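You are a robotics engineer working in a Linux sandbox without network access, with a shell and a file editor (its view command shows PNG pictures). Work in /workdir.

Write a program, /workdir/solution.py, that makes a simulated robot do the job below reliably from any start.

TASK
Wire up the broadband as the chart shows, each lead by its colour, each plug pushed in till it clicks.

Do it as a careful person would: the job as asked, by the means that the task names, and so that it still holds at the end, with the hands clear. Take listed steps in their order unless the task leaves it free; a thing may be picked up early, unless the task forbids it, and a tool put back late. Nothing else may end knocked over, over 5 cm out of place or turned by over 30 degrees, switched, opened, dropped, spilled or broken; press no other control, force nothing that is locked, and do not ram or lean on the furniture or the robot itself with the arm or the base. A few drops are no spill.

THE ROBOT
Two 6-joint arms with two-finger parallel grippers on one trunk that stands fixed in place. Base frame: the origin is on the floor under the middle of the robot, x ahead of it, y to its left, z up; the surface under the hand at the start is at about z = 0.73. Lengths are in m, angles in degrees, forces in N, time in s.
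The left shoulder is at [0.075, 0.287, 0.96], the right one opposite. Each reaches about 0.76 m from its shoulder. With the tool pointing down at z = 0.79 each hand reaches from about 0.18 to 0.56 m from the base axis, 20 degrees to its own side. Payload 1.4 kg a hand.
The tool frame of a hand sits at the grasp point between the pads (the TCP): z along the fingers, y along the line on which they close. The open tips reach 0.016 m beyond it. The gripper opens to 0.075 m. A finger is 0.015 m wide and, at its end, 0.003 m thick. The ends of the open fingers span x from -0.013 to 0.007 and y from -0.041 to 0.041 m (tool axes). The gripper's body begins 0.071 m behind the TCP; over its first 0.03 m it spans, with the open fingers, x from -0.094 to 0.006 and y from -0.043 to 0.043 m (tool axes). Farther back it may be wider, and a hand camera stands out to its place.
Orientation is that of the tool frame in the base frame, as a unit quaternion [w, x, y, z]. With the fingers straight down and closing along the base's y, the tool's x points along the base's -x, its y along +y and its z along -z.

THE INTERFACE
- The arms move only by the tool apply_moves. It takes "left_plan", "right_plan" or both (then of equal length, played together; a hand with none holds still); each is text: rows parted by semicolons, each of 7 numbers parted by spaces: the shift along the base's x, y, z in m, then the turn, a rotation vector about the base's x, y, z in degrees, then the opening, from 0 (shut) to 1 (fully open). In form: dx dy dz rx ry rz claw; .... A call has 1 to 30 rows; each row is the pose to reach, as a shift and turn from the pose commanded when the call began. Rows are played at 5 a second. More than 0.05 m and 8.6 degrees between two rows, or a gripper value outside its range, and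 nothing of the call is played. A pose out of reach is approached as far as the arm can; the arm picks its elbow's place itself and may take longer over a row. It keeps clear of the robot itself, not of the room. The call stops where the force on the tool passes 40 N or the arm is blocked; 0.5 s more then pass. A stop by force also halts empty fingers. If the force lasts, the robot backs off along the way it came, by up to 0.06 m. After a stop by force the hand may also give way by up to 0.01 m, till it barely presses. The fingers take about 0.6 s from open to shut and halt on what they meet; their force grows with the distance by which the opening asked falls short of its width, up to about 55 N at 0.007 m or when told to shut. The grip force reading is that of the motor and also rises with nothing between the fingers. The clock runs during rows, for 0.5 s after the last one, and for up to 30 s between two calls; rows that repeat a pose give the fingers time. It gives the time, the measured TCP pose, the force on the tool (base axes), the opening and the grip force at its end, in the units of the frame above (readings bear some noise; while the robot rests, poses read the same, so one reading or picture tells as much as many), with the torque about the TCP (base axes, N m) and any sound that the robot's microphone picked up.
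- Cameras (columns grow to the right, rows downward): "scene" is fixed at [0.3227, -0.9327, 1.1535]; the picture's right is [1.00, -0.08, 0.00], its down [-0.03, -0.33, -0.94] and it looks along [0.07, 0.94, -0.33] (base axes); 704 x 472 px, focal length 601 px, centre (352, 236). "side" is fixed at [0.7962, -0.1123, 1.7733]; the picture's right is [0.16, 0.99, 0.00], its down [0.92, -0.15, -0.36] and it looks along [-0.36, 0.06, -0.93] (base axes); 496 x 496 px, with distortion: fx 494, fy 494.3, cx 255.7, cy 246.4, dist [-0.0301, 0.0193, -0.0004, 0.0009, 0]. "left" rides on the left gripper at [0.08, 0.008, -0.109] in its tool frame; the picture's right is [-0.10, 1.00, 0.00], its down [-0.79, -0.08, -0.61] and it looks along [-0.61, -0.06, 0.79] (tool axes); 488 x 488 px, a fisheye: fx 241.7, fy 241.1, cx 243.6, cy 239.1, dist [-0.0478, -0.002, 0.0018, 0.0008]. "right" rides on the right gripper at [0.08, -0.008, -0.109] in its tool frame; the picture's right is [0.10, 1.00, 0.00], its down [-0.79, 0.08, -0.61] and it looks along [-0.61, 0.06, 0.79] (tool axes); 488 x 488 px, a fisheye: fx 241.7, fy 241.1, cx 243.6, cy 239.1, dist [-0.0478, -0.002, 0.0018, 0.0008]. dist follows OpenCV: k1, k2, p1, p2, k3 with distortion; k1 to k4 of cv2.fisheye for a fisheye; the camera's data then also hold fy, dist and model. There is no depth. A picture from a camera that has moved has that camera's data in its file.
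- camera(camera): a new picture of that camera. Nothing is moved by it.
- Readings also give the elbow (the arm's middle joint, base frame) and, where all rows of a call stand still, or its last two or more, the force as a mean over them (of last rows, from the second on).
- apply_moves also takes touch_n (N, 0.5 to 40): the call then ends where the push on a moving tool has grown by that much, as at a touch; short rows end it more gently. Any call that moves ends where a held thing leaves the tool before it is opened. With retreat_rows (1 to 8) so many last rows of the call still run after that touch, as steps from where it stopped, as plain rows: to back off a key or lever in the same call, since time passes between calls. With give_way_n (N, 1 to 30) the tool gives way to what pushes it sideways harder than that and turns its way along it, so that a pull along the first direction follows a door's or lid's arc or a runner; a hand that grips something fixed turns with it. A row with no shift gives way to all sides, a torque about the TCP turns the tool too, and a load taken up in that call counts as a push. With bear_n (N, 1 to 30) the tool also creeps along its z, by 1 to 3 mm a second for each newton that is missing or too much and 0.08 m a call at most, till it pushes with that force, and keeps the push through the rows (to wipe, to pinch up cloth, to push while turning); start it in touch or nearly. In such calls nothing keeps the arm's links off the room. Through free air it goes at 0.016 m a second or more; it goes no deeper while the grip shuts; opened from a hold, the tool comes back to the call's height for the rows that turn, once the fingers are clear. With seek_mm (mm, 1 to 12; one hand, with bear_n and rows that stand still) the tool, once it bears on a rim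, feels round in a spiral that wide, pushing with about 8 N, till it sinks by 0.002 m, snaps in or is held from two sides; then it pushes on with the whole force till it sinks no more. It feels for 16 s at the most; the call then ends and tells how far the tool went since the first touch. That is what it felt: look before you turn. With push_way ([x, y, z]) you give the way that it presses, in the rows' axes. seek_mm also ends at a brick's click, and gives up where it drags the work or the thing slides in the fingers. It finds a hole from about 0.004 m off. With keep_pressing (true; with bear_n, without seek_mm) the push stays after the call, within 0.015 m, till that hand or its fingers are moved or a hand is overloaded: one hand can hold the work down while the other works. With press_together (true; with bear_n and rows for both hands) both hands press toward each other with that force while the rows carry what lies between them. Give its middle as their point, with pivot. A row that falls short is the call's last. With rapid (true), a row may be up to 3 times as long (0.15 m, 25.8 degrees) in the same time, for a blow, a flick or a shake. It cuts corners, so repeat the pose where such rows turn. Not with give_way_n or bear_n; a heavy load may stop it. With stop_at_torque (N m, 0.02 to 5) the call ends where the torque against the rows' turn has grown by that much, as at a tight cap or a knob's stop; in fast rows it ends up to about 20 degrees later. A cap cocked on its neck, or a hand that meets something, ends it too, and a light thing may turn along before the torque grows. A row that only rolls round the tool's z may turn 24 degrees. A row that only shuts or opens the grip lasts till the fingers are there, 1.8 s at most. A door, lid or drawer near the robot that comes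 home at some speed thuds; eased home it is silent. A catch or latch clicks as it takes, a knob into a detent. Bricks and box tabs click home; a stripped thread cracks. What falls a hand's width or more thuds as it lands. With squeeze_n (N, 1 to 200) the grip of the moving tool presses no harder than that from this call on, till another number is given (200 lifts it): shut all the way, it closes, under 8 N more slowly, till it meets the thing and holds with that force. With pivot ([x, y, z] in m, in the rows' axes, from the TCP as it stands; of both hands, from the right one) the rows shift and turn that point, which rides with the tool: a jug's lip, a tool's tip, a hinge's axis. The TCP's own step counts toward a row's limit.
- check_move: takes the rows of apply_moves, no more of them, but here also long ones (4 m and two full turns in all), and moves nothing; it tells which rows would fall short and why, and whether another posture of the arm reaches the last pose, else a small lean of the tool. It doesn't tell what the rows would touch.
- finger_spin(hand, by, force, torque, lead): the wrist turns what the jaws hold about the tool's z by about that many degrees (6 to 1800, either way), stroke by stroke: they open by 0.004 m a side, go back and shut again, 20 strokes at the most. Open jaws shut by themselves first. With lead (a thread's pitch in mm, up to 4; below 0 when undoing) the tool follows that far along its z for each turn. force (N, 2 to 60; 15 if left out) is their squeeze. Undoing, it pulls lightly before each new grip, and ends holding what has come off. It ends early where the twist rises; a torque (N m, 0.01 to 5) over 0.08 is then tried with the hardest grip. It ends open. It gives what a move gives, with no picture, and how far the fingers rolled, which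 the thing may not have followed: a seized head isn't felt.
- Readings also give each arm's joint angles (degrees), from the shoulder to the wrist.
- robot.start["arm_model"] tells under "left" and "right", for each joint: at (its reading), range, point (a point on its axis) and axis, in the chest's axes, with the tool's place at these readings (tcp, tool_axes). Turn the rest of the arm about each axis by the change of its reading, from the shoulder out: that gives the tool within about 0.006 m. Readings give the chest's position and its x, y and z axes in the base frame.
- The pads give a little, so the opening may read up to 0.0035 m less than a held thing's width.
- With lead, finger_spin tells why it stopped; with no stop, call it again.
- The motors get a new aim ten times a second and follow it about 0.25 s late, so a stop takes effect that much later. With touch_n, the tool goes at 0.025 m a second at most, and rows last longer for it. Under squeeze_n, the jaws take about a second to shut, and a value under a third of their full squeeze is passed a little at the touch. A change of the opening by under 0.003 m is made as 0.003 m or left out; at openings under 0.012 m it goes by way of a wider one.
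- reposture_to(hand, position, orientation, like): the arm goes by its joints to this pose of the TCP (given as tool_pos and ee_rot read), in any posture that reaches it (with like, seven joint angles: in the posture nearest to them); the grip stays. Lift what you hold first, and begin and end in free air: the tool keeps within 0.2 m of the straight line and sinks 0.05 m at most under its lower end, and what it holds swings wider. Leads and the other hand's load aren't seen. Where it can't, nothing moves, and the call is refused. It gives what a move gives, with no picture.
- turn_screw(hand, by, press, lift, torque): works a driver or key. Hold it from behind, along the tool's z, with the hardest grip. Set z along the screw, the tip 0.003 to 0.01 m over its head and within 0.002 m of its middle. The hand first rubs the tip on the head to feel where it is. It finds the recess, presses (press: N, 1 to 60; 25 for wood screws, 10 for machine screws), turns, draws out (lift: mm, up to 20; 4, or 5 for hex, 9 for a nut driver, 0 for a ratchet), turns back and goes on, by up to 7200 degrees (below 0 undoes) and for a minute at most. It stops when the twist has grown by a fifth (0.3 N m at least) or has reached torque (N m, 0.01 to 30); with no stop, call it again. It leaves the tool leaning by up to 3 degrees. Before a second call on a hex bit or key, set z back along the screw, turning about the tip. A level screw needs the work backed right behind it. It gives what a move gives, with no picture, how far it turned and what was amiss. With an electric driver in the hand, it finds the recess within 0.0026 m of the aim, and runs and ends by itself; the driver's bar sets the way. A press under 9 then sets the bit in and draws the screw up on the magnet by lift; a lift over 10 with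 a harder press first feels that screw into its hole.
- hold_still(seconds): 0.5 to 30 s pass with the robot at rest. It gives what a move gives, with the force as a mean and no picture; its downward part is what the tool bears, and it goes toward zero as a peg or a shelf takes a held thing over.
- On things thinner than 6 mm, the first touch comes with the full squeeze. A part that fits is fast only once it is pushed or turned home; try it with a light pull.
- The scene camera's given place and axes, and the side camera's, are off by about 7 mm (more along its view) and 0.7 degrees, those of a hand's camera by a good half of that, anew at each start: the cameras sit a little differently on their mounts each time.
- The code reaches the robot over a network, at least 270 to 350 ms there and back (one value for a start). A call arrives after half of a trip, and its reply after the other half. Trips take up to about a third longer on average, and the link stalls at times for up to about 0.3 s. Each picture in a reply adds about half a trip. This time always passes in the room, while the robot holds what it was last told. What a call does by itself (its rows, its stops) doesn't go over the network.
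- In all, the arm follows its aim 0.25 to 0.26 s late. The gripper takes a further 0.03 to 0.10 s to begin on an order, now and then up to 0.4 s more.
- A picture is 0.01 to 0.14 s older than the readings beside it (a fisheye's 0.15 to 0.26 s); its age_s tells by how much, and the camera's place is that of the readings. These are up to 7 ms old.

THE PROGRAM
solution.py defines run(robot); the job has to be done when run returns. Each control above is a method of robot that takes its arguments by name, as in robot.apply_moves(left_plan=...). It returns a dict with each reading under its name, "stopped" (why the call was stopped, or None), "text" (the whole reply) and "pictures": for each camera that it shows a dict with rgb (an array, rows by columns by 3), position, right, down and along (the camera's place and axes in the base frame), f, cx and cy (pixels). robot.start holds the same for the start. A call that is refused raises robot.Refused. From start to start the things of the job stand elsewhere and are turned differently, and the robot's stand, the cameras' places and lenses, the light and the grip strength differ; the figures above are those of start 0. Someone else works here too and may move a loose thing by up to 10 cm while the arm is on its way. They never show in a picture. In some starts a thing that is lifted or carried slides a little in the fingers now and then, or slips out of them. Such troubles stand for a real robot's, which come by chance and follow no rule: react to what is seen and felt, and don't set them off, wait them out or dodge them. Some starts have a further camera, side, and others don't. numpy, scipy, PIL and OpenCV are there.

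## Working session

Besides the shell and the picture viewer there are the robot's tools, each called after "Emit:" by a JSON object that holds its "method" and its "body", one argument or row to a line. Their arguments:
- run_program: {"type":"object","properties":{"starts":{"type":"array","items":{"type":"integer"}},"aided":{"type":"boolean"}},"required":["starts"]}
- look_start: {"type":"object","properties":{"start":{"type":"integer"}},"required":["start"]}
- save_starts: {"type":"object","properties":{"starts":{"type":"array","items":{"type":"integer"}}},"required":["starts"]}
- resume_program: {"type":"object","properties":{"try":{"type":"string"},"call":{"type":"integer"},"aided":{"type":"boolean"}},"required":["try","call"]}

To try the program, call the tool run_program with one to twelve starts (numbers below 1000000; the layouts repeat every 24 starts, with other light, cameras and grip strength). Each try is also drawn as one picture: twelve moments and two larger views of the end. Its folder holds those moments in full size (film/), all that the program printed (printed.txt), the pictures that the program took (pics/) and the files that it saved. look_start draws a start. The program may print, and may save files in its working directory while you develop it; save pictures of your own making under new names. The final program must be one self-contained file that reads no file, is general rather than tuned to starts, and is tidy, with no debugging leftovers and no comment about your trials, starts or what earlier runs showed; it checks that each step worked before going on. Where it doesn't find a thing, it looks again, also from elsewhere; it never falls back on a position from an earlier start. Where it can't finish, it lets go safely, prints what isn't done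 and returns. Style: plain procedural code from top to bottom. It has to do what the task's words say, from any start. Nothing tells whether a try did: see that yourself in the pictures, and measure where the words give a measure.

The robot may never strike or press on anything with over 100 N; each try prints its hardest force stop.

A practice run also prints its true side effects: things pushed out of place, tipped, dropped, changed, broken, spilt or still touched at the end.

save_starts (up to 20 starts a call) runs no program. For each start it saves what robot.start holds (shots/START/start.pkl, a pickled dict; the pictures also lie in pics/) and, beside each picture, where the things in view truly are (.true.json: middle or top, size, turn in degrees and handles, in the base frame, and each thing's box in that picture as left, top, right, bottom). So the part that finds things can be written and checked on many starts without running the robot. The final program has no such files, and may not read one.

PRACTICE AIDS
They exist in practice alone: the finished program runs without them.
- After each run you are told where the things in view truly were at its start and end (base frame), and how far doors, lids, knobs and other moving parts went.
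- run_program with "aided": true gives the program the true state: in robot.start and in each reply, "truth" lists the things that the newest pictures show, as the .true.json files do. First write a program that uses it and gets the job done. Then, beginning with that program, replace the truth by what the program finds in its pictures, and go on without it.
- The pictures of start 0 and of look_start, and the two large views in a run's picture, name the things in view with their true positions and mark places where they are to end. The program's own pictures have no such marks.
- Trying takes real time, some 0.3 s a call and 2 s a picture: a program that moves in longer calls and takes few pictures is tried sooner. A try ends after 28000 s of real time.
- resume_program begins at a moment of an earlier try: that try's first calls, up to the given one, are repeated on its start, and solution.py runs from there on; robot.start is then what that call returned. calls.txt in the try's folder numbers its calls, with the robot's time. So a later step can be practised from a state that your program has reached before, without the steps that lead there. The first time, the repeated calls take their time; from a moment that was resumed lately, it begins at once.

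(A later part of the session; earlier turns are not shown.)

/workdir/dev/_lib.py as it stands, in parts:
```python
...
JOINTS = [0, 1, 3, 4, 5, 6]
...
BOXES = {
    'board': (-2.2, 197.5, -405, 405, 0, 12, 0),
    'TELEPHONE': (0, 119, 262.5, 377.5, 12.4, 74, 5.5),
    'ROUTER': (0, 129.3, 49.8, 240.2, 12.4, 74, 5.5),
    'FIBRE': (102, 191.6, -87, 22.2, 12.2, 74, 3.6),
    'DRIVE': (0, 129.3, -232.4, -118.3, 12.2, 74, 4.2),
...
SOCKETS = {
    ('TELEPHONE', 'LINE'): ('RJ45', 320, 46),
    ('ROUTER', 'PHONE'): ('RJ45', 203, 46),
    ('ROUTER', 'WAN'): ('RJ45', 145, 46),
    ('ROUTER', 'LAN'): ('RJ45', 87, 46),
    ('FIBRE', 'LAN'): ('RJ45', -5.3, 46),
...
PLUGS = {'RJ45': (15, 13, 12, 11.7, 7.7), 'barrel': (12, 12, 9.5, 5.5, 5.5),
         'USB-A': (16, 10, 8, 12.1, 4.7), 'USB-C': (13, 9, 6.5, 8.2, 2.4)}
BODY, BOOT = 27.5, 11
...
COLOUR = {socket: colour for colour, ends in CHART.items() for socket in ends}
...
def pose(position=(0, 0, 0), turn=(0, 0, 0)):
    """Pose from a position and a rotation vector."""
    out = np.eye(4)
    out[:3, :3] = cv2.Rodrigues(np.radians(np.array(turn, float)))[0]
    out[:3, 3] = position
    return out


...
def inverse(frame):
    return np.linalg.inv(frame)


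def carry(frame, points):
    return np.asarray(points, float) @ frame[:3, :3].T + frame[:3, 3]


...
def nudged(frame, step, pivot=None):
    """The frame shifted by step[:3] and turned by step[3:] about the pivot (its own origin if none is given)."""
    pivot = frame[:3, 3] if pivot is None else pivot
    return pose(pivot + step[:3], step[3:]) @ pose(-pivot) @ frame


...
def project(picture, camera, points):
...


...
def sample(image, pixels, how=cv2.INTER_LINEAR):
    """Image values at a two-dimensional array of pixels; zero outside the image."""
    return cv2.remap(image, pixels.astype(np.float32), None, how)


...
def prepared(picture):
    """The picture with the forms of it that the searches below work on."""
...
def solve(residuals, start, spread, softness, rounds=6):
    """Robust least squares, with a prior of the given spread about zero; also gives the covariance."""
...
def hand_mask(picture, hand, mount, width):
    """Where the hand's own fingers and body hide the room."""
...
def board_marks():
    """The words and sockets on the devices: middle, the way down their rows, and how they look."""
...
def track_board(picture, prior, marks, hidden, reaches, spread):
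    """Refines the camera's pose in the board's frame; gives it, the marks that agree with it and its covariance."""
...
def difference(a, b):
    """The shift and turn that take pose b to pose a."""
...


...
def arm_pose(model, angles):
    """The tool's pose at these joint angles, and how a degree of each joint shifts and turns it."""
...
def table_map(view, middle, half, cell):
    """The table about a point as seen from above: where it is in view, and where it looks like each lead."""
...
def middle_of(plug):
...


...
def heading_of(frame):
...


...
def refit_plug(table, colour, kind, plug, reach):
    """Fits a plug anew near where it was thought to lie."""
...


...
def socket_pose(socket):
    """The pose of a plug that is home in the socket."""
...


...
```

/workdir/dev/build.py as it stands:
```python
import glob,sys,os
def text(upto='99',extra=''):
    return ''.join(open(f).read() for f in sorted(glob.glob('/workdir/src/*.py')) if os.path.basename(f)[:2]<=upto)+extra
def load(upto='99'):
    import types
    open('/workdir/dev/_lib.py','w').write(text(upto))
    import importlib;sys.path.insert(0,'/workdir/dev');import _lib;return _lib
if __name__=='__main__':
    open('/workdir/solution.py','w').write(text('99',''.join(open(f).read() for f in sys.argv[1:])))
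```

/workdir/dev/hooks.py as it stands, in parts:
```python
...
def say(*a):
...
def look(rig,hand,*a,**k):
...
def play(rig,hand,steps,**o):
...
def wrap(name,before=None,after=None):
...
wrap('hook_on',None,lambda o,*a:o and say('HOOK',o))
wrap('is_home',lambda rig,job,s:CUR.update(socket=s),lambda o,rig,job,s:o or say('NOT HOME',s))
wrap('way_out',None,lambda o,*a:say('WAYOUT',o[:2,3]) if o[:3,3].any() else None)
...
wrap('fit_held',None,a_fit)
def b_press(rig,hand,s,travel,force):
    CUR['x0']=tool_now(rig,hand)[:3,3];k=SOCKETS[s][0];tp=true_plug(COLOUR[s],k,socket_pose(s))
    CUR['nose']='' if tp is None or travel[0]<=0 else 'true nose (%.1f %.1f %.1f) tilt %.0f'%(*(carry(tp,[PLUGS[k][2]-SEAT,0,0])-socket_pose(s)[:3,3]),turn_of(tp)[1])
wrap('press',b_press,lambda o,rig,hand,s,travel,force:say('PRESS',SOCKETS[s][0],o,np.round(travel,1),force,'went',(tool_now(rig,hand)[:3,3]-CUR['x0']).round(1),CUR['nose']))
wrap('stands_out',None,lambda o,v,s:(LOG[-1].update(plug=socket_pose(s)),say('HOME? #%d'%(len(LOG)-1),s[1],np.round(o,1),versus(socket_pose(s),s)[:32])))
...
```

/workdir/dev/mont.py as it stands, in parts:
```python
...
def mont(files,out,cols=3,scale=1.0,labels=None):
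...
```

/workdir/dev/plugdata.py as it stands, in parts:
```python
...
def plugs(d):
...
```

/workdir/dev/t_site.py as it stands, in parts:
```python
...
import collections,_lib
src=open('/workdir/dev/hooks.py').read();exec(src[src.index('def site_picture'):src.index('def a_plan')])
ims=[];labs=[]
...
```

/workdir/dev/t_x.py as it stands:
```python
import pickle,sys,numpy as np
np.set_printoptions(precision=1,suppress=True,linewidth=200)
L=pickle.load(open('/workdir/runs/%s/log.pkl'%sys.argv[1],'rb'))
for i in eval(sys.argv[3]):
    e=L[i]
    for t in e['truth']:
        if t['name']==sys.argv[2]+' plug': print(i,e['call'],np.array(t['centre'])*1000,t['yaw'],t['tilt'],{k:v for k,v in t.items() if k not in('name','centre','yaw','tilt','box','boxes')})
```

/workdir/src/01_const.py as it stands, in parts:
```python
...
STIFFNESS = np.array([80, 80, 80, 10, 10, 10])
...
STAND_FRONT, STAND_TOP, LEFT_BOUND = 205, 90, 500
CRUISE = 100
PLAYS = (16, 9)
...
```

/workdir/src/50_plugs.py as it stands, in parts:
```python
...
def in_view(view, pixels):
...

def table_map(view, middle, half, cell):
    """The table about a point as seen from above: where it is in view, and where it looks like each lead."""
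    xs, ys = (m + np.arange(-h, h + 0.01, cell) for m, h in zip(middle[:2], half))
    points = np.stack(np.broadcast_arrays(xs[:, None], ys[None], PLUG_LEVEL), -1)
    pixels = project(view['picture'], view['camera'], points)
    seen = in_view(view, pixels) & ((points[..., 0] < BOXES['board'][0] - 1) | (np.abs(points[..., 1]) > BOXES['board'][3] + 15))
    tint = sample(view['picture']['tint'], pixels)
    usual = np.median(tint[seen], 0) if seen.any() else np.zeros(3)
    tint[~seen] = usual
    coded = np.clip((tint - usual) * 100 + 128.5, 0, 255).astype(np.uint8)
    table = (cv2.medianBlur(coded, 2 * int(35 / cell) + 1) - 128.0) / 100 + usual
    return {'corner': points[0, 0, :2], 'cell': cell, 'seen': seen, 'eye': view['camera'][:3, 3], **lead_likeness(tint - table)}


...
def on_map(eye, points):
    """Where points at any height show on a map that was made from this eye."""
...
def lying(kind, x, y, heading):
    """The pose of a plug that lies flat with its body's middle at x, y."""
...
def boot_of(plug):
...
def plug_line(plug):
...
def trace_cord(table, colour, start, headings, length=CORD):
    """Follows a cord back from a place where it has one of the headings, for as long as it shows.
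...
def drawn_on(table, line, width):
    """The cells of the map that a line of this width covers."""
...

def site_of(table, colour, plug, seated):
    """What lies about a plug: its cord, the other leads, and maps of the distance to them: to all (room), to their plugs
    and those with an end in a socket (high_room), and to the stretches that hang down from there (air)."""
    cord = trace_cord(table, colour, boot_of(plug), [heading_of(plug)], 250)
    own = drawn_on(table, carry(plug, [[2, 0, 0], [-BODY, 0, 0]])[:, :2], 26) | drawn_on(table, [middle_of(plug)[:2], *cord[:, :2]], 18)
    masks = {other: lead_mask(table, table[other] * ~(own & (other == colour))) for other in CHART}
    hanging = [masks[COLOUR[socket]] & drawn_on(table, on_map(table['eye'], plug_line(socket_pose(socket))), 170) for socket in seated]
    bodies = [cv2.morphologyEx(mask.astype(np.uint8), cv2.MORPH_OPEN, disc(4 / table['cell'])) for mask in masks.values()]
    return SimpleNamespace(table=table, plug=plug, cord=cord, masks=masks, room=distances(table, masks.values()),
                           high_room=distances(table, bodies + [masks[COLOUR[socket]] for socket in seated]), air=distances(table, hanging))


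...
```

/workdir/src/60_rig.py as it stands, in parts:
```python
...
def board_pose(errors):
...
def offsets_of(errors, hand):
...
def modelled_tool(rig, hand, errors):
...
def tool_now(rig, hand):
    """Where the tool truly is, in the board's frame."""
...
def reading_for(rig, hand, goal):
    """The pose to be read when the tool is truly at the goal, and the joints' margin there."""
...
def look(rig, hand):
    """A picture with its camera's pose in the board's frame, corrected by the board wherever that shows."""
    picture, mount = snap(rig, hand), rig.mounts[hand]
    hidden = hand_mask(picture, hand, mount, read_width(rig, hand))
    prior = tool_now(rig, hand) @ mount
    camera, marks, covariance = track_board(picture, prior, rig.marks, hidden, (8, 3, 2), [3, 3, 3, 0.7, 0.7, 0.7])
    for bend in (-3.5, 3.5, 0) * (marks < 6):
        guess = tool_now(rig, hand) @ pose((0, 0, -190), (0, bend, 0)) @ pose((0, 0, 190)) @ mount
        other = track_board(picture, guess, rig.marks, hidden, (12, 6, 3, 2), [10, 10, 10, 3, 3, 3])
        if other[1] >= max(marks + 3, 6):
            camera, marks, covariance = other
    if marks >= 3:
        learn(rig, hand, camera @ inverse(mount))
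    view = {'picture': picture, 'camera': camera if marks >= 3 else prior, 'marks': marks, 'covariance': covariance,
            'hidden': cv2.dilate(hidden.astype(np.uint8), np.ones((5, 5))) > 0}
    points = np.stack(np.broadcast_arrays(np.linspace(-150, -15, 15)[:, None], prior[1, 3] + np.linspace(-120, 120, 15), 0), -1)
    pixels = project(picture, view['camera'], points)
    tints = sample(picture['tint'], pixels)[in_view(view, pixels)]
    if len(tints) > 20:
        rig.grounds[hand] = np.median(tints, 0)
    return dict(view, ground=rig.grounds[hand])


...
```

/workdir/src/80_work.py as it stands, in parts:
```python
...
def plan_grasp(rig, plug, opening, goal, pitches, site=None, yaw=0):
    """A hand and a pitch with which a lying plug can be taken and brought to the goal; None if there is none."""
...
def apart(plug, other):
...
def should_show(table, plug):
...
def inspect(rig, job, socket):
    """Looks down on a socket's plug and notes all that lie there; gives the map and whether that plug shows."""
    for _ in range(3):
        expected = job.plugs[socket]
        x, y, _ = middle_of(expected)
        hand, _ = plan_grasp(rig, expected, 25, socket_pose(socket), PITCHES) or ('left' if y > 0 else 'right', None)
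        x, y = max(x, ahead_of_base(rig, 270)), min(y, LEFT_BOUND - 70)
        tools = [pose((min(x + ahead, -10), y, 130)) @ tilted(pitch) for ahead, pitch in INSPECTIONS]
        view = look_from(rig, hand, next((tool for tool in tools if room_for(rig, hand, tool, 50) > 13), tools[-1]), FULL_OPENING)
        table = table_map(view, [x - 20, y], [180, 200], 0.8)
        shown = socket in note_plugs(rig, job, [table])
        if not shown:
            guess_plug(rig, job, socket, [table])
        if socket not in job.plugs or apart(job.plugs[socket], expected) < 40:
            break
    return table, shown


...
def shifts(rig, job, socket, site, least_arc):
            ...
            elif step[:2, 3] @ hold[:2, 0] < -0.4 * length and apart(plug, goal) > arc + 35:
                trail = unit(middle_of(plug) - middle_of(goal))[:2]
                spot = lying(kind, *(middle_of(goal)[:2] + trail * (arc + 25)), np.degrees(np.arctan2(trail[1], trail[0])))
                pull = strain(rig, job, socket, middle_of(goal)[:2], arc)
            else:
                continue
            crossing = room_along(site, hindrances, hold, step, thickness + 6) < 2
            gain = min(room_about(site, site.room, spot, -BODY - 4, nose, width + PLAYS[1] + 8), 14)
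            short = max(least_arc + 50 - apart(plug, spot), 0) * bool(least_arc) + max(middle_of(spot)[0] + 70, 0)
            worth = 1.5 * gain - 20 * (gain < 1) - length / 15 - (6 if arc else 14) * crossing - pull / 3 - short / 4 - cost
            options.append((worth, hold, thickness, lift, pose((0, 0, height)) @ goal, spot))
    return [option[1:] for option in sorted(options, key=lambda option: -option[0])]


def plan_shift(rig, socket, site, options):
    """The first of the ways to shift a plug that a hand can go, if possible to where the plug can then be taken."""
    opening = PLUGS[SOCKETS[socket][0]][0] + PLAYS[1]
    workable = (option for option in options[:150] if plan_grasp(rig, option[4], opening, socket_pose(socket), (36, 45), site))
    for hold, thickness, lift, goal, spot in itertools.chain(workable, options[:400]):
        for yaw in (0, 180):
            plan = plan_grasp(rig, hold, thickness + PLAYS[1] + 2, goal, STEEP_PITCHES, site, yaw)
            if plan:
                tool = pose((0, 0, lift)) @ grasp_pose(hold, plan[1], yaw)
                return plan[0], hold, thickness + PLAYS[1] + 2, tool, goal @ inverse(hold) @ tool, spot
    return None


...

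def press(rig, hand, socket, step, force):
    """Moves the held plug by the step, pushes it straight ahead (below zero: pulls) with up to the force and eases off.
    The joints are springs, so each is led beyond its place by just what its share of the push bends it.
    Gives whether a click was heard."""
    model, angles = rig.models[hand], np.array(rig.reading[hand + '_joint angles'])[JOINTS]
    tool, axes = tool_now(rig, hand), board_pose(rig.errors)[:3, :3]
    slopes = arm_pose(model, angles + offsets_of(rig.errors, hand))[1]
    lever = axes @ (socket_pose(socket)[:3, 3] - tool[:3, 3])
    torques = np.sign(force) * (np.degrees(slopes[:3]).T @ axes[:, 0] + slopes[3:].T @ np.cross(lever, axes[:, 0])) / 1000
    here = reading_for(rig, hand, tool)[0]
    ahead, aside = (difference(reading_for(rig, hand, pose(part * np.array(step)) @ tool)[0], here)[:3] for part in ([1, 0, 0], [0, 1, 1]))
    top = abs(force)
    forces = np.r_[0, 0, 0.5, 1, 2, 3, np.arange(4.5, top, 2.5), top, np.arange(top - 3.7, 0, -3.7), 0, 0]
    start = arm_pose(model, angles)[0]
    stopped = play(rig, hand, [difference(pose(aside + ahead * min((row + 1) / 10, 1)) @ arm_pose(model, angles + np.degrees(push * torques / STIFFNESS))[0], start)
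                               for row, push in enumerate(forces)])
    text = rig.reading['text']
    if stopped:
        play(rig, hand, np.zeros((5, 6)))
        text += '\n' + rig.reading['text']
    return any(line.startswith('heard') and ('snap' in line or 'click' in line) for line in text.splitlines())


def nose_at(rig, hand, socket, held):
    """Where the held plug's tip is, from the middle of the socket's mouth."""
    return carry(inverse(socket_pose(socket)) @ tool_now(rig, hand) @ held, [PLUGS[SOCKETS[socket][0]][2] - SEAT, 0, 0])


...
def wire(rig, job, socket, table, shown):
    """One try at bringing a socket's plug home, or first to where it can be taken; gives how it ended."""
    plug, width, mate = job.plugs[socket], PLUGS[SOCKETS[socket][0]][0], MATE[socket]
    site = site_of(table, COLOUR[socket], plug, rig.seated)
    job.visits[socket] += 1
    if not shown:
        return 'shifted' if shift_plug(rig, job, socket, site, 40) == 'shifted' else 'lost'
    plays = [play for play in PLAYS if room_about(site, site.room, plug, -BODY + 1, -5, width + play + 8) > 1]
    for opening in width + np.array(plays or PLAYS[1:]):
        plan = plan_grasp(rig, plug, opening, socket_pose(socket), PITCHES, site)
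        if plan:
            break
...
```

View /workdir/view/a.png

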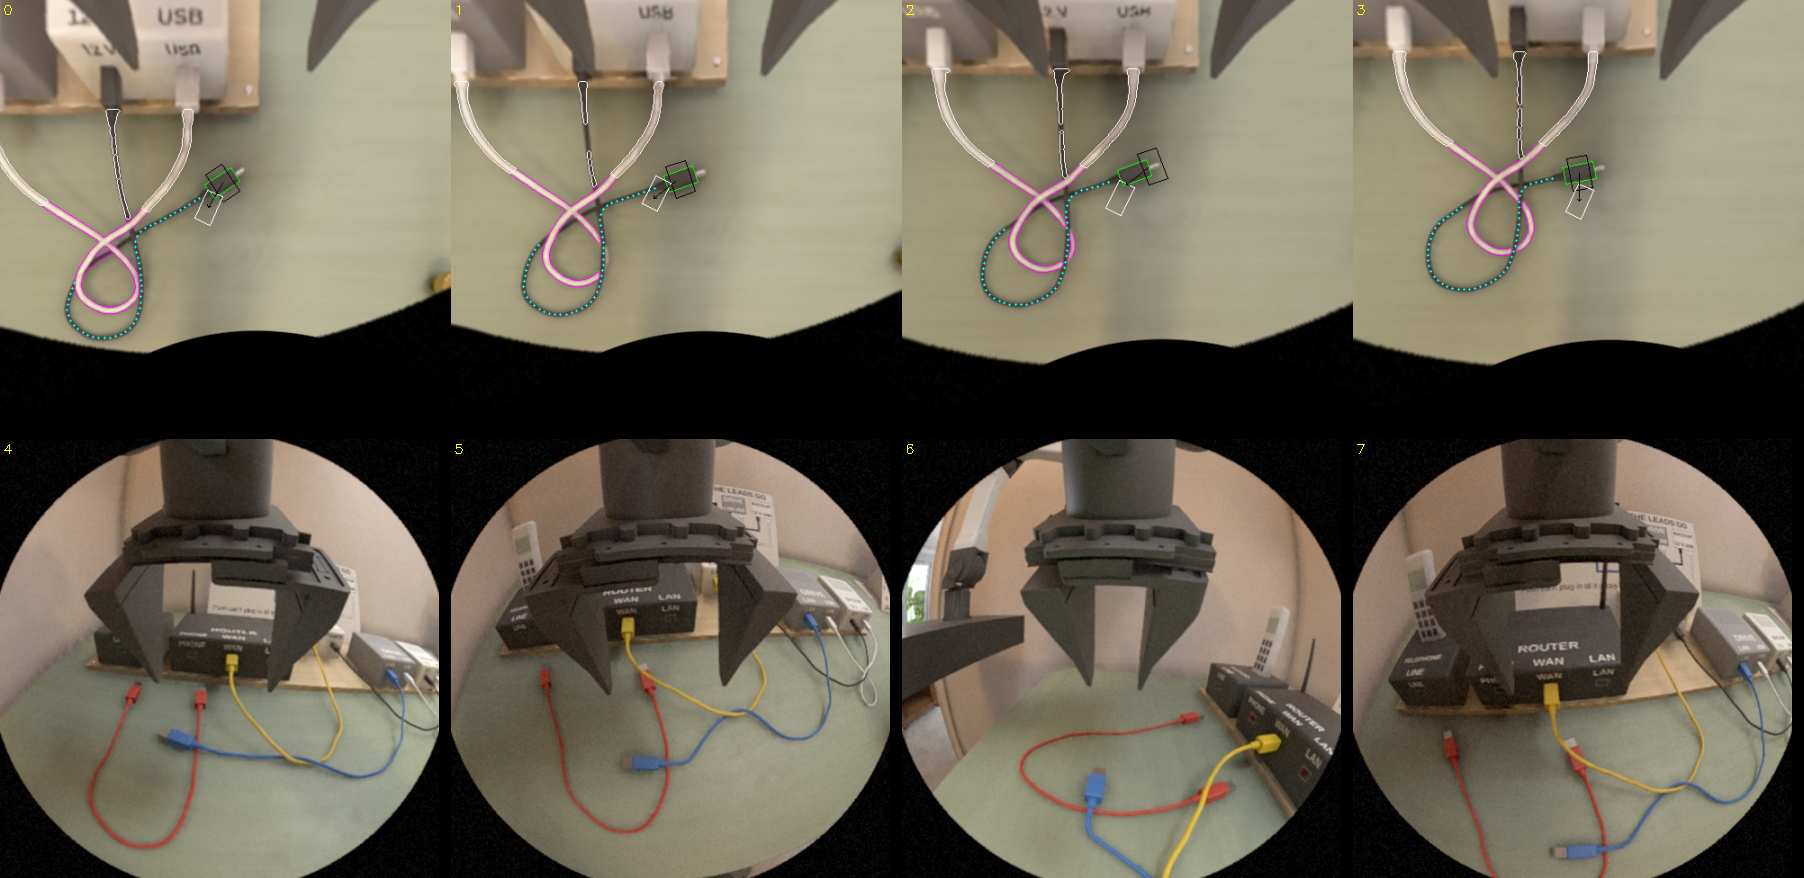

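```bash
cd /workdir/dev && python t_x.py 019_start24 blue "[64,65,66,67]"; cat > t_y.py <<'E'
from common import *
L=pickle.load(open('/workdir/runs/019_start24/log.pkl','rb'))
e=L[66];p=prepared(e['pic']);v=dict(picture=p,camera=e['T'],hidden=cv2.dilate(hand_mask(p,e['h'],e['M'],e['w']).astype('u1'),np.ones((5,5)))>0)
plug=L[65]['plug'];T=table_map(v,middle_of(plug),[80,80],0.7);s,f=refit_plug(T,'blue','RJ45',plug,22);print(s,middle_of(f),heading_of(f),middle_of(plug))
xs,ys=(T['corner'][j]+np.arange(T['seen'].shape[j])*T['cell'] for j in (0,1))
im=(255*(sample(e['pic']['rgb'].astype('f4'),project(e['pic'],e['T'],np.stack(np.broadcast_arrays(xs[:,None],ys[None],7),-1)))/255)**0.7).astype('u1')[...,::-1].copy()
px=lambda q:np.round((np.array(q)[...,:2]-T['corner'])/T['cell'])[...,::-1].astype(np.int32)
for pl,col in((plug,(0,255,0)),(f,(0,0,255))): cv2.polylines(im,[px(carry(pl,[[0,7,0],[-BODY,7,0],[-BODY,-7,0],[0,-7,0]]))],True,col,1)
mont([im[::-1,::-1].copy(),cv2.cvtColor((T['blue']*255).astype('u1')[::-1,::-1],cv2.COLOR_GRAY2BGR)],'/workdir/view/a.png',2,2)
E
python t_y.py
```

```text
64 219 [434. 165. 737.] -15.0 90 {'size': [0.015, 0.013, 0.051], 'foot_top_z': [0.73, 0.745]}
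64 219 [ 548. -177.  776.] -90.0 90 {'size': [0.015, 0.013, 0.051], 'foot_top_z': [0.769, 0.783]}
65 231 [379. 102. 737.] -3.0 90 {'size': [0.015, 0.013, 0.051], 'foot_top_z': [0.73, 0.743]}
65 231 [ 548. -177.  776.] -90.0 90 {'size': [0.015, 0.013, 0.051], 'foot_top_z': [0.769, 0.783]}
66 235 [379. 102. 737.] -3.0 90 {'size': [0.015, 0.013, 0.051], 'foot_top_z': [0.73, 0.743]}
66 235 [ 548. -177.  776.] -90.0 90 {'size': [0.015, 0.013, 0.051], 'foot_top_z': [0.769, 0.783]}
67 246 [379. 102. 737.] -3.0 90 {'size': [0.015, 0.013, 0.051], 'foot_top_z': [0.73, 0.743]}
67 246 [ 548. -177.  776.] -90.0 90 {'size': [0.015, 0.013, 0.051], 'foot_top_z': [0.769, 0.783]}
0.72932494 [-191.1634  105.9821    6.5   ] 89.0 [-180.4604  130.6821    6.5   ]
```

View /workdir/view/a.png

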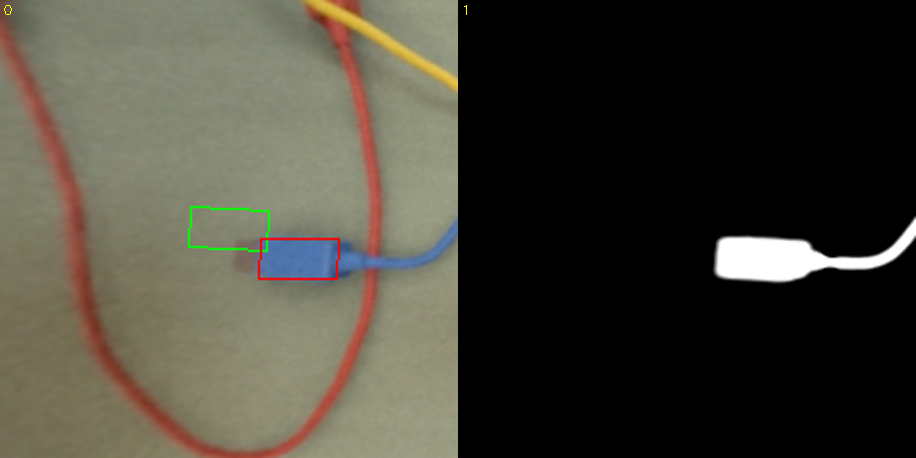

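```bash
cd /workdir/dev && cat > t_y.py <<'E'
from common import *
marks=board_marks()
rng=np.random.default_rng(0)
for d in sorted(glob.glob('/workdir/runs/01[89]_*')):
  L=pickle.load(open(d+'/log.pkl','rb'))
  for i,e in enumerate(L):
    if e.get('n',99)>=4: continue
    p=prepared(e['pic']);hid=hand_mask(p,e['h'],e['M'],e['w']);tool=e['T']@inverse(e['M']);best=(None,0);hits=[]
    for k in range(14):
        turn=np.r_[rng.normal(0,3.5,3)]*(k>0)
        g=tool@pose((0,0,-190),turn)@pose((0,0,190))@e['M']
        c,n,cov=track_board(p,g,marks,hid,(12,6,3,2),[10,10,10,3,3,3]);hits.append(n)
        if n>best[1]: best=(c,n)
    print(d[-12:],i,e['h'],'n',e['n'],'yaw %.0f'%heading_of(tool@pose(turn=(0,180,0))),tool[:3,3].round(),hits,None if best[0] is None else difference(best[0]@inverse(e['M']),tool).round(1),flush=True)
E
python t_y.py
```

```text
/018_start10 26 right n 2 yaw -4 [-222. -290.   98.] [2, 2, 1, 0, 0, 2, 1, 1, 2, 1, 2, 2, 2, 1] [-1.1 -0.6 -0.2  0.  -0.1 -0.3]
/018_start10 48 right n 3 yaw -0 [ 65. -59.  56.] [3, 1, 0, 0, 0, 0, 1, 3, 0, 0, 0, 0, 1, 3] [ 0. -0.  0. -0. -0.  0.]
s/018_start2 64 left n 2 yaw 49 [-166.  375.  101.] [2, 0, 0, 0, 0, 0, 2, 0, 0, 2, 2, 0, 0, 0] [-1.5  0.9  1.5 -0.1 -0.3 -0.1]
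s/018_start2 86 left n 2 yaw 55 [-157.  384.   99.] [2, 0, 0, 0, 0, 2, 0, 2, 2, 0, 2, 0, 0, 2] [-1.   1.5  1.8  0.1 -0.3  0.2]
/019_start24 66 right n 1 yaw 87 [-181.  122.  102.] [3, 1, 13, 2, 4, 2, 0, 3, 5, 2, 1, 3, 13, 0] [ 9.2 10.3 14.5  2.2 -1.7  0.3]
/019_start34 12 right n 3 yaw 0 [-187. -288.  131.] [3, 3, 3, 0, 3, 1, 0, 0, 0, 1, 0, 1, 2, 0] [ 0.1 -0.1 -0.2  0.  -0.   0. ]
/019_start34 34 right n 2 yaw 0 [-263. -280.  132.] [2, 2, 0, 0, 0, 0, 0, 0, 0, 0, 0, 2, 0, 1] [ 0.1 -3.2 -0.5  0.1 -0.2 -0.2]
/019_start34 36 left n 0 yaw -118 [-329. -191.  102.] [0, 0, 0, 0, 0, 0, 0, 0, 0, 0, 0, 0, 0, 0] None
/019_start34 45 right n 3 yaw -0 [-247. -251.  128.] [3, 1, 1, 0, 1, 1, 1, 3, 3, 0, 3, 1, 1, 3] [ 0.5  0.1 -0.9  0.  -0.1  0.1]
/019_start34 105 right n 2 yaw -100 [-124. -362.  100.] [2, 1, 2, 2, 0, 2, 0, 2, 0, 0, 2, 1, 2, 2] [ 2.2 -4.2  1.2 -0.7 -0.2 -0.2]
/019_start34 147 right n 3 yaw 0 [ 60. -59.  55.] [3, 1, 0, 0, 0, 0, 3, 0, 0, 3, 3, 3, 0, 1] [ 0.  0.  0.  0. -0.  0.]
/019_start34 148 right n 2 yaw 0 [ 64. -57.  58.] [2, 2, 0, 2, 1, 0, 0, 1, 1, 1, 2, 0, 0, 0] [-0.9 -1.2 -1.  -0.   0.2  0.2]
/019_start34 149 right n 2 yaw 0 [ 67. -60.  57.] [2, 1, 2, 1, 0, 2, 2, 1, 1, 2, 1, 1, 2, 2] [-0.9 -1.7 -0.9  0.   0.2  0.1]
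/019_start40 77 left n 0 yaw -150 [-243.   53.  100.] [0, 0, 0, 0, 0, 0, 0, 0, 0, 0, 0, 0, 0, 0] None
/019_start40 79 left n 3 yaw -111 [-238.   40.  100.] [3, 0, 1, 0, 0, 0, 1, 3, 3, 1, 1, 3, 0, 1] [-0.3 -0.4  0.1  0.  -0.   0.1]
```

```bash
cd /workdir && grep -v "ORDER" runs/019_start45/log.txt | awk -F'[][ ]' '$2>=159 && $2<=215' | grep -v "mv look_from\|mv rise\|mv let_go\|set_grip\|set_astride" | cut -c1-230; sed -n '70,80p' runs/019_start34/calls.txt | cut -c1-150
```

```text
[159 263s] LOOK #45 look right marks 21 tool [ -38.73 -146.81   98.72] corr [-0.7   0.63 -0.25 -0.04  0.04  0.17] sd [0.18 0.18 0.2  0.03 0.09 0.05]
[159 263s] HOME? #45 LAN [-1.   6.8] true-est nose [-0.25  0.2   0.  
[159 263s] ==== RESULT blue ('DRIVE', 'LAN') home
[159 263s] ==== WIRE blue ('ROUTER', 'LAN') [-125.  153.] 82
[161 266s] LOOK #46 look right marks 15 tool [-143.18  156.03  135.5 ] corr [ 7.47 10.   14.29  2.14 -2.04  0.11] sd [0.45 0.46 0.7  0.05 0.18 0.08]
[161 266s] INSPECT #46 right True [-117.  163.] 66 true-est nose [ 1.5   0.98 -0.5 ] pitch/yaw [0. 1.] covers []
[163 272s] LOOK #47 look right marks 10 tool [-126.27  146.75   98.57] corr [ -7.72 -10.82 -15.18  -2.45   1.91  -0.1 ] sd [0.47 0.46 0.51 0.11 0.16 0.16]
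[167 280s] GRIP right width 14.0 pitch 36 off [-0.41 -0.19  2.09]
[167 280s] WAYOUT [ -0. -15.]
[168 281s]   mv wire r 3 [  0.2  -14.49   2.07  -0.13   0.27  -0.18] short [-0.7  -8.49  2.27 -0.98  0.88 -0.2 ] F [1.8 2.2 0.4] w 14.0/0 g52  
[170 286s]   mv push_home r 13 [ 10.46 -54.    14.64 -14.25  15.46 -65.38] short [ 3.26  2.2   2.94  2.08  0.16 -0.14] F [ 4.1  3.2 -2. ] w 14.2/0 g52  
[171 288s]   mv push_home r 4 [  3.4    2.32 -35.89   1.69  -0.96  -0.31] short [-8.   -3.48 -7.29 -1.42  2.21  0.09] F [-7.7 -6.7 -0.2] w 14.2/0 g52  
[172 288s] LOOK #48 look right marks 11 tool [-113.91   79.49   55.94] corr [-12.33 -10.97 -13.2   -1.92   2.49   0.1 ] sd [0.24 0.65 0.62 0.05 0.19 0.1 ]
[172 288s] HELD #48 score 6.1 fit (1.0 0.4 0) true (4.0 6.1 -1)
[173 292s]   mv push_home r 6 [ 64.92   7.84  -2.19   0.18 -20.39   0.01] short [ 4.42  0.94  3.01  0.13 -1.24  0.38] F [ 0.9  0.3 -0.5] w 14.0/0 g52  
[174 293s]   mv push_home r 2 [10.32  0.84  3.02  0.08 -1.24  0.39] short [ 5.32  0.74 -1.18  0.56 -0.73 -0.42] F [-3.  -2.3 -0.4] w 14.0/0 g52  
[175 293s] LOOK #49 look right marks 16 tool [-38.57  97.27  71.64] corr [11.33 11.04 13.51  1.98 -2.24 -0.03] sd [0.19 0.24 0.24 0.03 0.1  0.06]
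[176 296s]   mv push_home r 3 [ -2.25 -10.21 -14.21  -1.37   1.53  -0.38] short [-2.45 -4.61 -2.81 -0.74  0.93 -0.06] F [-1.9  0.7 -0.1] w 14.0/0 g53  
[177 296s] LOOK #50 look right marks 16 tool [-38.38  92.38  60.27] corr [-0.08  0.76  0.15  0.02 -0.05  0.14] sd [0.19 0.24 0.23 0.03 0.1  0.07]
[178 298s]   mv push_home r 2 [ 0.06 -5.4  -2.94 -0.75  0.99 -0.19] short [-1.64 -0.4  -0.04 -0.19  0.06 -0.01] F [-0.3 -0.1  0.5] w 14.0/0 g52  
[179 298s] LOOK #51 look right marks 16 tool [-36.36  87.18  57.18] corr [ 0.06 -0.26  0.   -0.02  0.05 -0.08] sd [0.18 0.22 0.22 0.03 0.1  0.06]
[180 303s]   mv press r 21 [12.7  -0.4  -0.09 -0.   -0.    0.  ] short [ 1.   -0.8  -1.09  0.29 -0.47 -0.14] F [2.4 2.5 0.2] w 14.0/0 g52  ['heard: snap']
[180 303s] PRESS RJ45 True [13.  -0.2 -0.1] 22 went [12.   0.7  0.9] true nose (-0.0 0.0 0.0) tilt 0
[184 308s] LOOK #52 look right marks 23 tool [-36.88  85.54 104.94] corr [ 1.11 -2.04  0.02  0.07 -0.07 -0.23] sd [0.16 0.16 0.19 0.03 0.08 0.04]
[184 308s] HOME? #52 LAN [-0.5  7.2] true-est nose [-0.25  0.    0.  
[184 308s] ==== RESULT blue ('ROUTER', 'LAN') home
[184 308s] ==== WIRE red ('ROUTER', 'PHONE') [-125.  262.] -34
[186 313s]   mv park r 12 [-181.04 -445.32   79.64    3.06   20.73   -0.13] short [ 1.46 -0.12 -3.26  0.5   0.29  0.23] F [-0.8  0.6  0.1] w 31.0/31 g0  
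[188 316s] LOOK #53 look left marks 7 tool [-92.92 261.63 130.73] corr [ 1.41  0.72  0.13  0.3  -0.13  0.14] sd [0.68 0.39 0.67 0.1  0.23 0.08]
[188 316s] INSPECT #53 left True [-125.  263.] -35 true-est nose [ 0.05 -0.89 -0.5 ] pitch/yaw [0. 0.] covers []
[190 320s] LOOK #54 look left marks 6 tool [-134.87  267.62   96.58] corr [-0.55 -1.39 -1.88 -0.25  0.79 -0.24] sd [0.54 0.42 0.67 0.06 0.19 0.12]
[194 326s] GRIP left width 14.2 pitch 36 off [1.74 0.01 1.57]
[196 331s]   mv push_home l 8 [ 70.89 -68.46   7.7    5.04  17.61  34.61] short [-2.51 -0.46 -4.8  -0.06  0.58  0.16] F [-3.6  1.9 -1.1] w 14.2/0 g52  
[197 332s]   mv push_home l 4 [ -2.08  -0.6  -44.39  -0.2    0.52   0.2 ] short [-0.38  1.1   1.31 -0.01  0.17 -0.23] F [-0.3 -0.3  1.9] w 14.2/0 g52  
[198 332s] LOOK #55 look left marks 12 tool [-62.49 202.88  59.85] corr [-0.1   0.96  0.62  0.13 -0.36 -0.05] sd [0.2  0.3  0.32 0.05 0.14 0.07]
[198 332s] HELD #55 score 7.0 fit (-0.0 0.4 0) true (1.0 -0.3 -0)
[199 335s]   mv push_home l 5 [ 13.59  -0.34  -1.34  -0.45 -19.44  -0.08] short [ 2.39 -0.64  4.16 -0.1  -0.88  0.02] F [ 1.6 -0.1 -0.8] w 14.2/0 g52  
[200 336s]   mv push_home l 2 [ 8.36 -0.7   4.2  -0.1  -0.88  0.01] short [ 1.26 -0.2  -1.3   0.05  0.21 -0.05] F [ 0.  -0.3 -0.3] w 14.2/0 g52  
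[201 336s] LOOK #56 look left marks 10 tool [-44.04 201.65  57.43] corr [ 0.05 -1.53 -0.99 -0.2   0.2  -0.29] sd [0.18 0.26 0.24 0.04 0.13 0.09]
[202 338s]   mv push_home l 2 [ 5.19  1.3  -0.25  0.25  0.    0.25] short [-3.21  1.2  -5.55  0.37  0.94  0.29] F [ 1.8 -0.8  0.4] w 14.2/0 g52  
[203 338s] LOOK #57 look left marks 12 tool [-36.16 201.07  62.58] corr [-0.63 -0.75 -0.    0.06 -0.   -0.06] sd [0.16 0.22 0.2  0.04 0.11 0.07]
[204 340s]   mv push_home l 2 [-0.08  1.93 -5.54  0.3   0.95  0.35] short [ 1.42  0.33  2.16 -0.42 -0.5  -0.03] F [-1.3 -0.1  0.4] w 14.2/0 g52  
[205 340s] LOOK #58 look left marks 10 tool [-37.47 202.54  55.23] corr [ 0.3  -0.14  0.24 -0.07 -0.09 -0.12] sd [0.17 0.24 0.21 0.04 0.12 0.08]
[206 344s]   mv press l 21 [15.83  0.32  2.24 -0.    0.    0.  ] short [25.73 -4.08  4.64 -1.13 -6.23 -0.34] F [-1.7  0.7  0.7] w 14.2/0 g52  ['stopped in row 15 (left hand): the force on the tool passed its limit at 40 N (the rea
[207 346s]   mv press l 5 [0. 0. 0. 0. 0. 0.] short [-13.4    3.3   -5.5    0.67   3.48  -0.21] F [-1.2 -1.2  0.6] w 14.2/0 g52  
[207 346s] PRESS RJ45 False [15.9  0.4  2.1] 22 went [3.5 1.1 3.2] true nose (-4.0 0.0 -2.0) tilt 0
[208 350s]   mv press l 26 [ 0.  0.  0. -0. -0.  0.] short [13.1  -4.1   3.7  -0.33 -3.22 -0.52] F [-3.5  1.2  1.1] w 14.2/0 g52  ['stopped in row 17 (left hand): the arm was blocked; the commanded pose is now the measured one']
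[209 352s]   mv press l 5 [0. 0. 0. 0. 0. 0.] short [-12.8    2.3   -5.5    0.69   3.46  -0.33] F [-1.7  0.   0.6] w 14.2/0 g52  
[209 352s] PRESS RJ45 False [0 0 0] 28 went [-0.3  1.8  1.8] 
[210 354s]   mv push_home l 4 [-28.26  -1.93  -1.21  -0.38  17.02  -1.3 ] short [-7.76 -1.63 -2.91 -0.29  2.02 -0.19] F [-4.6  1.5  0.8] w 14.2/0 g52  
[211 354s] LOOK #59 look left marks 13 tool [-54.83 205.11  63.82] corr [ 0.14  0.4   0.58  0.28 -0.12  0.35] sd [0.18 0.26 0.27 0.05 0.13 0.07]
[211 354s] HELD #59 score 7.3 fit (1.0 0.2 0) true (1.0 -0.7 0)
[212 356s]   mv push_home l 4 [  4.87  -2.41  -5.6   -0.81 -17.82  -0.43] short [ 1.07 -1.51  4.8  -0.19 -0.92 -0.22] F [ 4.7 -1.  -1.9] w 14.2/0 g52  
[213 357s]   mv push_home l 2 [ 7.04 -1.56  4.84 -0.15 -0.91 -0.24] short [ 2.04  0.04  0.04  0.21  0.17 -0.23] F [ 3.   0.2 -3.2] w 14.2/0 g52  
[214 357s] LOOK #60 look left marks 10 tool [-45.55 205.1   56.07] corr [ 0.33  2.17 -0.82 -0.17  0.14 -0.05] sd [0.18 0.26 0.23 0.04 0.12 0.09]
[215 359s]   mv push_home l 2 [ 5.64 -2.2   0.92  0.38  0.03 -0.17] short [-2.16 -0.1  -6.08  0.41  1.    0.09] F [-1.   0.3 -0.1] w 14.2/0 g52  
70 120.4 s camera
71 122.0 s apply_moves
72 122.3 s camera
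73 123.9 s apply_moves
74 124.2 s camera
75 129.7 s apply_moves
76 133.7 s apply_moves
77 135.6 s apply_moves
78 140.1 s apply_moves
79 142.4 s apply_moves
80 142.9 s camera
```

```bash
cd /workdir/dev && cat > t_y.py <<'E'
from common import *
import re
np.set_printoptions(precision=1,suppress=True,linewidth=200)
n=0
for d in sorted(glob.glob('/workdir/runs/01[789]_*')):
  L=pickle.load(open(d+'/log.pkl','rb'))
  for l in open(d+'/log.txt'):
    m=re.search(r'LOOK #(\d+) \w+ (\w+) marks (\d+) tool \[(.*?)\] corr \[(.*?)\]',l)
    if not m: continue
    n+=1;c=np.array(m[5].split(),float);i=int(m[1]);e=L[i];h=m[2]
    if np.linalg.norm(c[:3])<9 or i<12: continue
    rig=SimpleNamespace(**e['state']);q=np.array(e['r'][h+'_joint angles'])[JOINTS];J=arm_pose(rig.models[h],q)[1]
    print(d[-11:],i,h[0],m[3],np.array(m[4].split(),float).round(),c,'dq',np.linalg.solve(J,c),'q',q.round(),'F',e['r'][h+'_contact_force'])
print(n)
E
python t_y.py
```

```text
018_start10 49 r 6 [ 78. -46. 126.] [ 6.7  5.  16.   1.6 -2.3  0.2] dq [ 0.  -1.1  0.  -1.8 -0.1 -0.1] q [ 34.  72.  35.  28. 118.  23.] F [7.8, 5.6, -0.3]
018_start10 51 r 10 [ 65. -61.  93.] [-3.3 -4.  -8.1 -0.7  1.3 -0.1] dq [-0.2  0.3  0.5  0.6 -0.2  0. ] q [ 34.  73.  36.  31. 118.  22.] F [7.5, 6.5, -0.9]
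019_start24 63 r 11 [-160.  160.  122.] [ -6.9 -12.2 -13.9  -2.7   1.8  -0.2] dq [-0.1 -3.1  8.7 -2.3  0.1  0. ] q [ 54.  68.  24.  70. 109.  56.] F [-3.7, -7.9, 0.0]
019_start24 83 r 6 [-180.  184.  147.] [ 5.7 11.5 14.7  2.8 -2.1  0.3] dq [ 0.2 -0.1 -2.4 -1.1  0.2 -0.2] q [ 57.  62.  32.  66. 109.  58.] F [-4.5, -7.2, -1.0]
019_start34 46 r 27 [-122.  -42.  184.] [ 8.4  8.4 11.5  2.  -2.8  0.1] dq [ 0.2  0.3 -3.4 -0.3  0.3  0.1] q [40. 62. 28. 85. 99. 38.] F [5.9, 5.3, 1.7]
019_start34 47 r 10 [-130. -282.  171.] [-4.1 -5.4 -6.9 -1.4  2.2 -0.2] dq [-0.3  1.5 -0.5  1.4  0.8 -0.1] q [14. 29. 87. 58. 95. 12.] F [-7.0, -1.7, -2.1]
019_start34 111 r 9 [-11. -62. 128.] [12.5 11.  16.7  1.4 -3.1  0.1] dq [  0.4  12.3 -28.3  12.6   0.6   0.1] q [ 34.  74.  19.  70. 105.  30.] F [-0.9, -0.9, 0.6]
019_start34 142 r 8 [-226. -142.  161.] [-11.2  -7.8 -14.7  -2.2   2.7  -0.4] dq [0.1 1.1 2.1 0.3 0.1 0.5] q [38. 24. 94. 58. 99. 36.] F [-1.1, -1.5, -0.2]
019_start34 146 r 15 [-13. -65.  52.] [-9.2 -4.8 -8.9 -0.9  0.3  0.1] dq [ 0.3 -2.6  7.2 -3.8  0.6  0. ] q [ 35.  69.  44.  44. 109.  29.] F [7.7, 5.1, -0.7]
019_start45 46 r 15 [-143.  156.  136.] [ 7.5 10.  14.3  2.1 -2.   0.1] dq [  0.1   4.8 -12.7   5.    0.2  -0. ] q [ 51.  72.  20.  76. 108.  46.] F [3.2, 3.5, -1.0]
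019_start45 47 r 10 [-126.  147.   99.] [ -7.7 -10.8 -15.2  -2.5   1.9  -0.1] dq [-0.1  0.5  1.5  1.1  0.4 -0.2] q [ 44.  54.  64.  33.  76. -19.] F [-1.0, -1.3, -0.1]
019_start45 48 r 11 [-114.   79.   56.] [-12.3 -11.  -13.2  -1.9   2.5   0.1] dq [-0.1 -1.1  5.  -0.8 -0.2 -0.1] q [ 41.  68.  40.  60. 100.  38.] F [-7.7, -6.7, -0.2]
019_start45 49 r 16 [-39.  97.  72.] [11.3 11.  13.5  2.  -2.2 -0. ] dq [ 0.1  0.8 -3.8  0.   0.1  0.1] q [ 41.  66.  49.  37. 112.  33.] F [-3.0, -2.3, -0.4]
019_start47 35 r 12 [-104.  115.   99.] [-3.4 -5.7 -6.9 -1.1  1.1 -0.1] dq [-0.1 -0.5  2.1 -0.1 -0.2  0.1] q [ 53.  72.  29.  57. 121.  47.] F [0.4, -1.4, -0.2]
1667
```

```bash
cd /workdir && rm -rf dev/src_v4 && cp -r src dev/src_v4 && python - <<'E'
import re
def sub(f,a,b,n=1):
    s=open('/workdir/src/'+f).read();assert s.count(a)>=1,(f,a);open('/workdir/src/'+f,'w').write(s.replace(a,b) if n==0 else s.replace(a,b,n))
sub('01_const.py',"CRUISE = 100","TABLE_EDGE = -326\nCRUISE = 100\nBENDS = ((3, -3.5), (3, 3.5), (2, -3.2), (2, 3.2), (2, 0))\nWIGGLE = 0.3")
sub('50_plugs.py',"""    seen = in_view(view, pixels) & ((points[..., 0] < BOXES['board'][0] - 1) | (np.abs(points[..., 1]) > BOXES['board'][3] + 15))
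""","""    seen = in_view(view, pixels) & (points[..., 0] > TABLE_EDGE) & ~on_board(points)
""")
sub('50_plugs.py',"def table_map(",'''def on_board(points):
    return (points[..., 0] > BOXES['board'][0] - 1) & (np.abs(points[..., 1]) < BOXES['board'][3] + 15)


def table_map(''')
sub('60_rig.py',"""    for bend in (-3.5, 3.5, 0) * (marks < 6):
        guess = tool_now(rig, hand) @ pose((0, 0, -190), (0, bend, 0)) @ pose((0, 0, 190)) @ mount
""","""    for joint, bend in BENDS:
        if marks >= 6:
            break
        errors = rig.errors.copy()
        offsets_of(errors, hand)[joint] += bend
        guess = nudged(modelled_tool(rig, hand, errors), rig.drifts[hand]) @ mount
""")
# unseen plugs as obstacles
sub('50_plugs.py','''def site_of(table, colour, plug, seated):''','''def site_of(table, socket, plugs, seated):''')
sub('50_plugs.py','''    cord = trace_cord(table, colour, boot_of(plug), [heading_of(plug)], 250)
''','''    colour, plug = COLOUR[socket], plugs[socket]
    cord = trace_cord(table, colour, boot_of(plug), [heading_of(plug)], 250)
''')
sub('50_plugs.py','''    hanging = [masks[COLOUR[socket]] & drawn_on(table, on_map(table['eye'], plug_line(socket_pose(socket))), 170) for socket in seated]
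''','''    for other in set(plugs) - {socket}:
        masks[COLOUR[other]] |= drawn_on(table, plug_line(plugs[other])[:, :2], 14) & ~table['seen']
    hanging = [masks[COLOUR[end]] & drawn_on(table, on_map(table['eye'], plug_line(socket_pose(end))), 170) for end in seated]
''')
sub('50_plugs.py','[masks[COLOUR[socket]] for socket in seated])','[masks[COLOUR[end]] for end in seated])')
sub('80_work.py',"site = site_of(table, COLOUR[socket], plug, rig.seated)","site = site_of(table, socket, job.plugs, rig.seated)")
sub('80_work.py',"""    if not shown:
        return 'shifted' if""","""    if not shown or on_board(carry(plug, [PLUGS[SOCKETS[socket][0]][2] + 2, 0, 0])):
        return 'shifted' if""")
sub('80_work.py',"""            short = max(least_arc + 50 - apart(plug, spot), 0) * bool(least_arc) + max(middle_of(spot)[0] + 70, 0)
""","""            short = max(least_arc + 50 - apart(plug, spot), 0) * bool(least_arc) + 30 * (not should_show(site.table, spot))
            short += max(middle_of(spot)[0] + 70, TABLE_EDGE + 60 - middle_of(spot)[0], 0)
""")
sub('80_work.py','''    """The first of the ways to shift a plug that a hand can go, if possible to where the plug can then be taken."""
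    opening = PLUGS[SOCKETS[socket][0]][0] + PLAYS[1]
    workable = (option for option in options[:150] if plan_grasp(rig, option[4], opening, socket_pose(socket), (36, 45), site))
    for hold, thickness, lift, goal, spot in itertools.chain(workable, options[:400]):
''','''    """The first of the ways to shift a plug that a hand can go; if possible one to where the plug can then be taken,
    best of all even if its cord turns it back."""
    kind = SOCKETS[socket][0]

    def workable(spot, headings):
        return all(plan_grasp(rig, lying(kind, *middle_of(spot)[:2], heading), PLUGS[kind][0] + PLAYS[1], socket_pose(socket), (36, 45), site)
                   for heading in headings)

    best = (option for option in options[:40] if workable(option[4], (heading_of(site.plug), heading_of(option[4]))))
    good = (option for option in options[:150] if workable(option[4], [heading_of(option[4])]))
    for hold, thickness, lift, goal, spot in itertools.chain(best, good, options[:400]):
''')
# press with a wiggle
s=open('/workdir/src/80_work.py').read()
a=s.index('def press(');b=s.index('def nose_at')
s=s[:a]+'''def press(rig, hand, socket, step, force, wiggle=0):
    """Moves the held plug by the step, pushes it straight ahead (below zero: pulls) with up to the force and eases off.
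    With a wiggle (N m) it rocks the plug all round meanwhile, which frees one that is wedged. The joints are springs,
    so each is led beyond its place by just what its share of the load bends it. Gives whether a click was heard."""
    model, angles = rig.models[hand], np.array(rig.reading[hand + '_joint angles'])[JOINTS]
    tool, axes = tool_now(rig, hand), board_pose(rig.errors)[:3, :3]
    slopes = arm_pose(model, angles + offsets_of(rig.errors, hand))[1]
    lever = axes @ (socket_pose(socket)[:3, 3] - tool[:3, 3])
    per_newton = np.sign(force) * (np.degrees(slopes[:3]).T @ axes[:, 0] + slopes[3:].T @ np.cross(lever, axes[:, 0])) / 1000
    here, start, top = reading_for(rig, hand, tool)[0], arm_pose(model, angles)[0], abs(force)
    ahead, aside = (difference(reading_for(rig, hand, pose(part * np.array(step)) @ tool)[0], here)[:3] for part in ([1, 0, 0], [0, 1, 1]))
    rising = np.r_[np.linspace(0, 0.65, 6), np.linspace(0.7, 1, 15)] * top if wiggle else np.r_[0, 0, 0.5, 1, 2, 3, np.arange(4.5, top, 2.5), top]
    rows = []
    for row, push in enumerate(np.r_[rising, np.arange(top - 3.7, 0, -3.7), 0, 0]):
        rocking = wiggle * (5 < row < len(rising)) * axes @ [0, np.cos(row), np.sin(row)]
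        bends = np.degrees((push * per_newton + slopes[3:].T @ rocking) / STIFFNESS)
        rows.append(difference(pose(aside + ahead * min((row + 1) / 10, 1)) @ arm_pose(model, angles + bends)[0], start))
    stopped = play(rig, hand, rows)
    text = rig.reading['text']
    if stopped:
        play(rig, hand, np.zeros((5, 6)))
        text += '\\n' + rig.reading['text']
    return any(line.startswith('heard') and ('snap' in line or 'click' in line) for line in text.splitlines())


'''+s[b:]
open('/workdir/src/80_work.py','w').write(s)
s=open('/workdir/dev/hooks.py').read()
s=s.replace("def b_press(rig,hand,s,travel,force):","def b_press(rig,hand,s,travel,force,*a):").replace("lambda o,rig,hand,s,travel,force:say('PRESS'","lambda o,rig,hand,s,travel,force,*a:say('PRESS'")
s=s.replace("wrap('is_home',lambda rig,job,s:CUR.update(socket=s),lambda o,rig,job,s:","wrap('is_home',lambda rig,job,s,*a:CUR.update(socket=s),lambda o,rig,job,s,*a:")
open('/workdir/dev/hooks.py','w').write(s)
E
cat > dev/x1.py <<'E'

_run2=run
def run(robot):
    try:
        L=pickle.load(open('/workdir/runs/%s/log.pkl'%EXP[0],'rb'));e=L[EXP[1]]
        rig=SimpleNamespace(robot=robot,reading=robot.start,marks=board_marks(),**e['state']);CUR['rig']=rig;CUR['socket']=s=e['socket'];h=e['h']
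        look(rig,h)
        for k in range(3):
            ok=press(rig,h,s,[0,0,0],28,WIGGLE)
            look(rig,h);say([ (t['centre'],t['tilt'],t['yaw']) for t in LAST['truth'] if t['name']==COLOUR[s]+' plug'])
            if ok: break
    except Exception: say(traceback.format_exc())
    say('END')
E
echo "EXP=('019_start34',22)" > dev/x0.py; python dev/build.py dev/hooks.py dev/x1.py dev/x0.py
```

```text
(no output)
```

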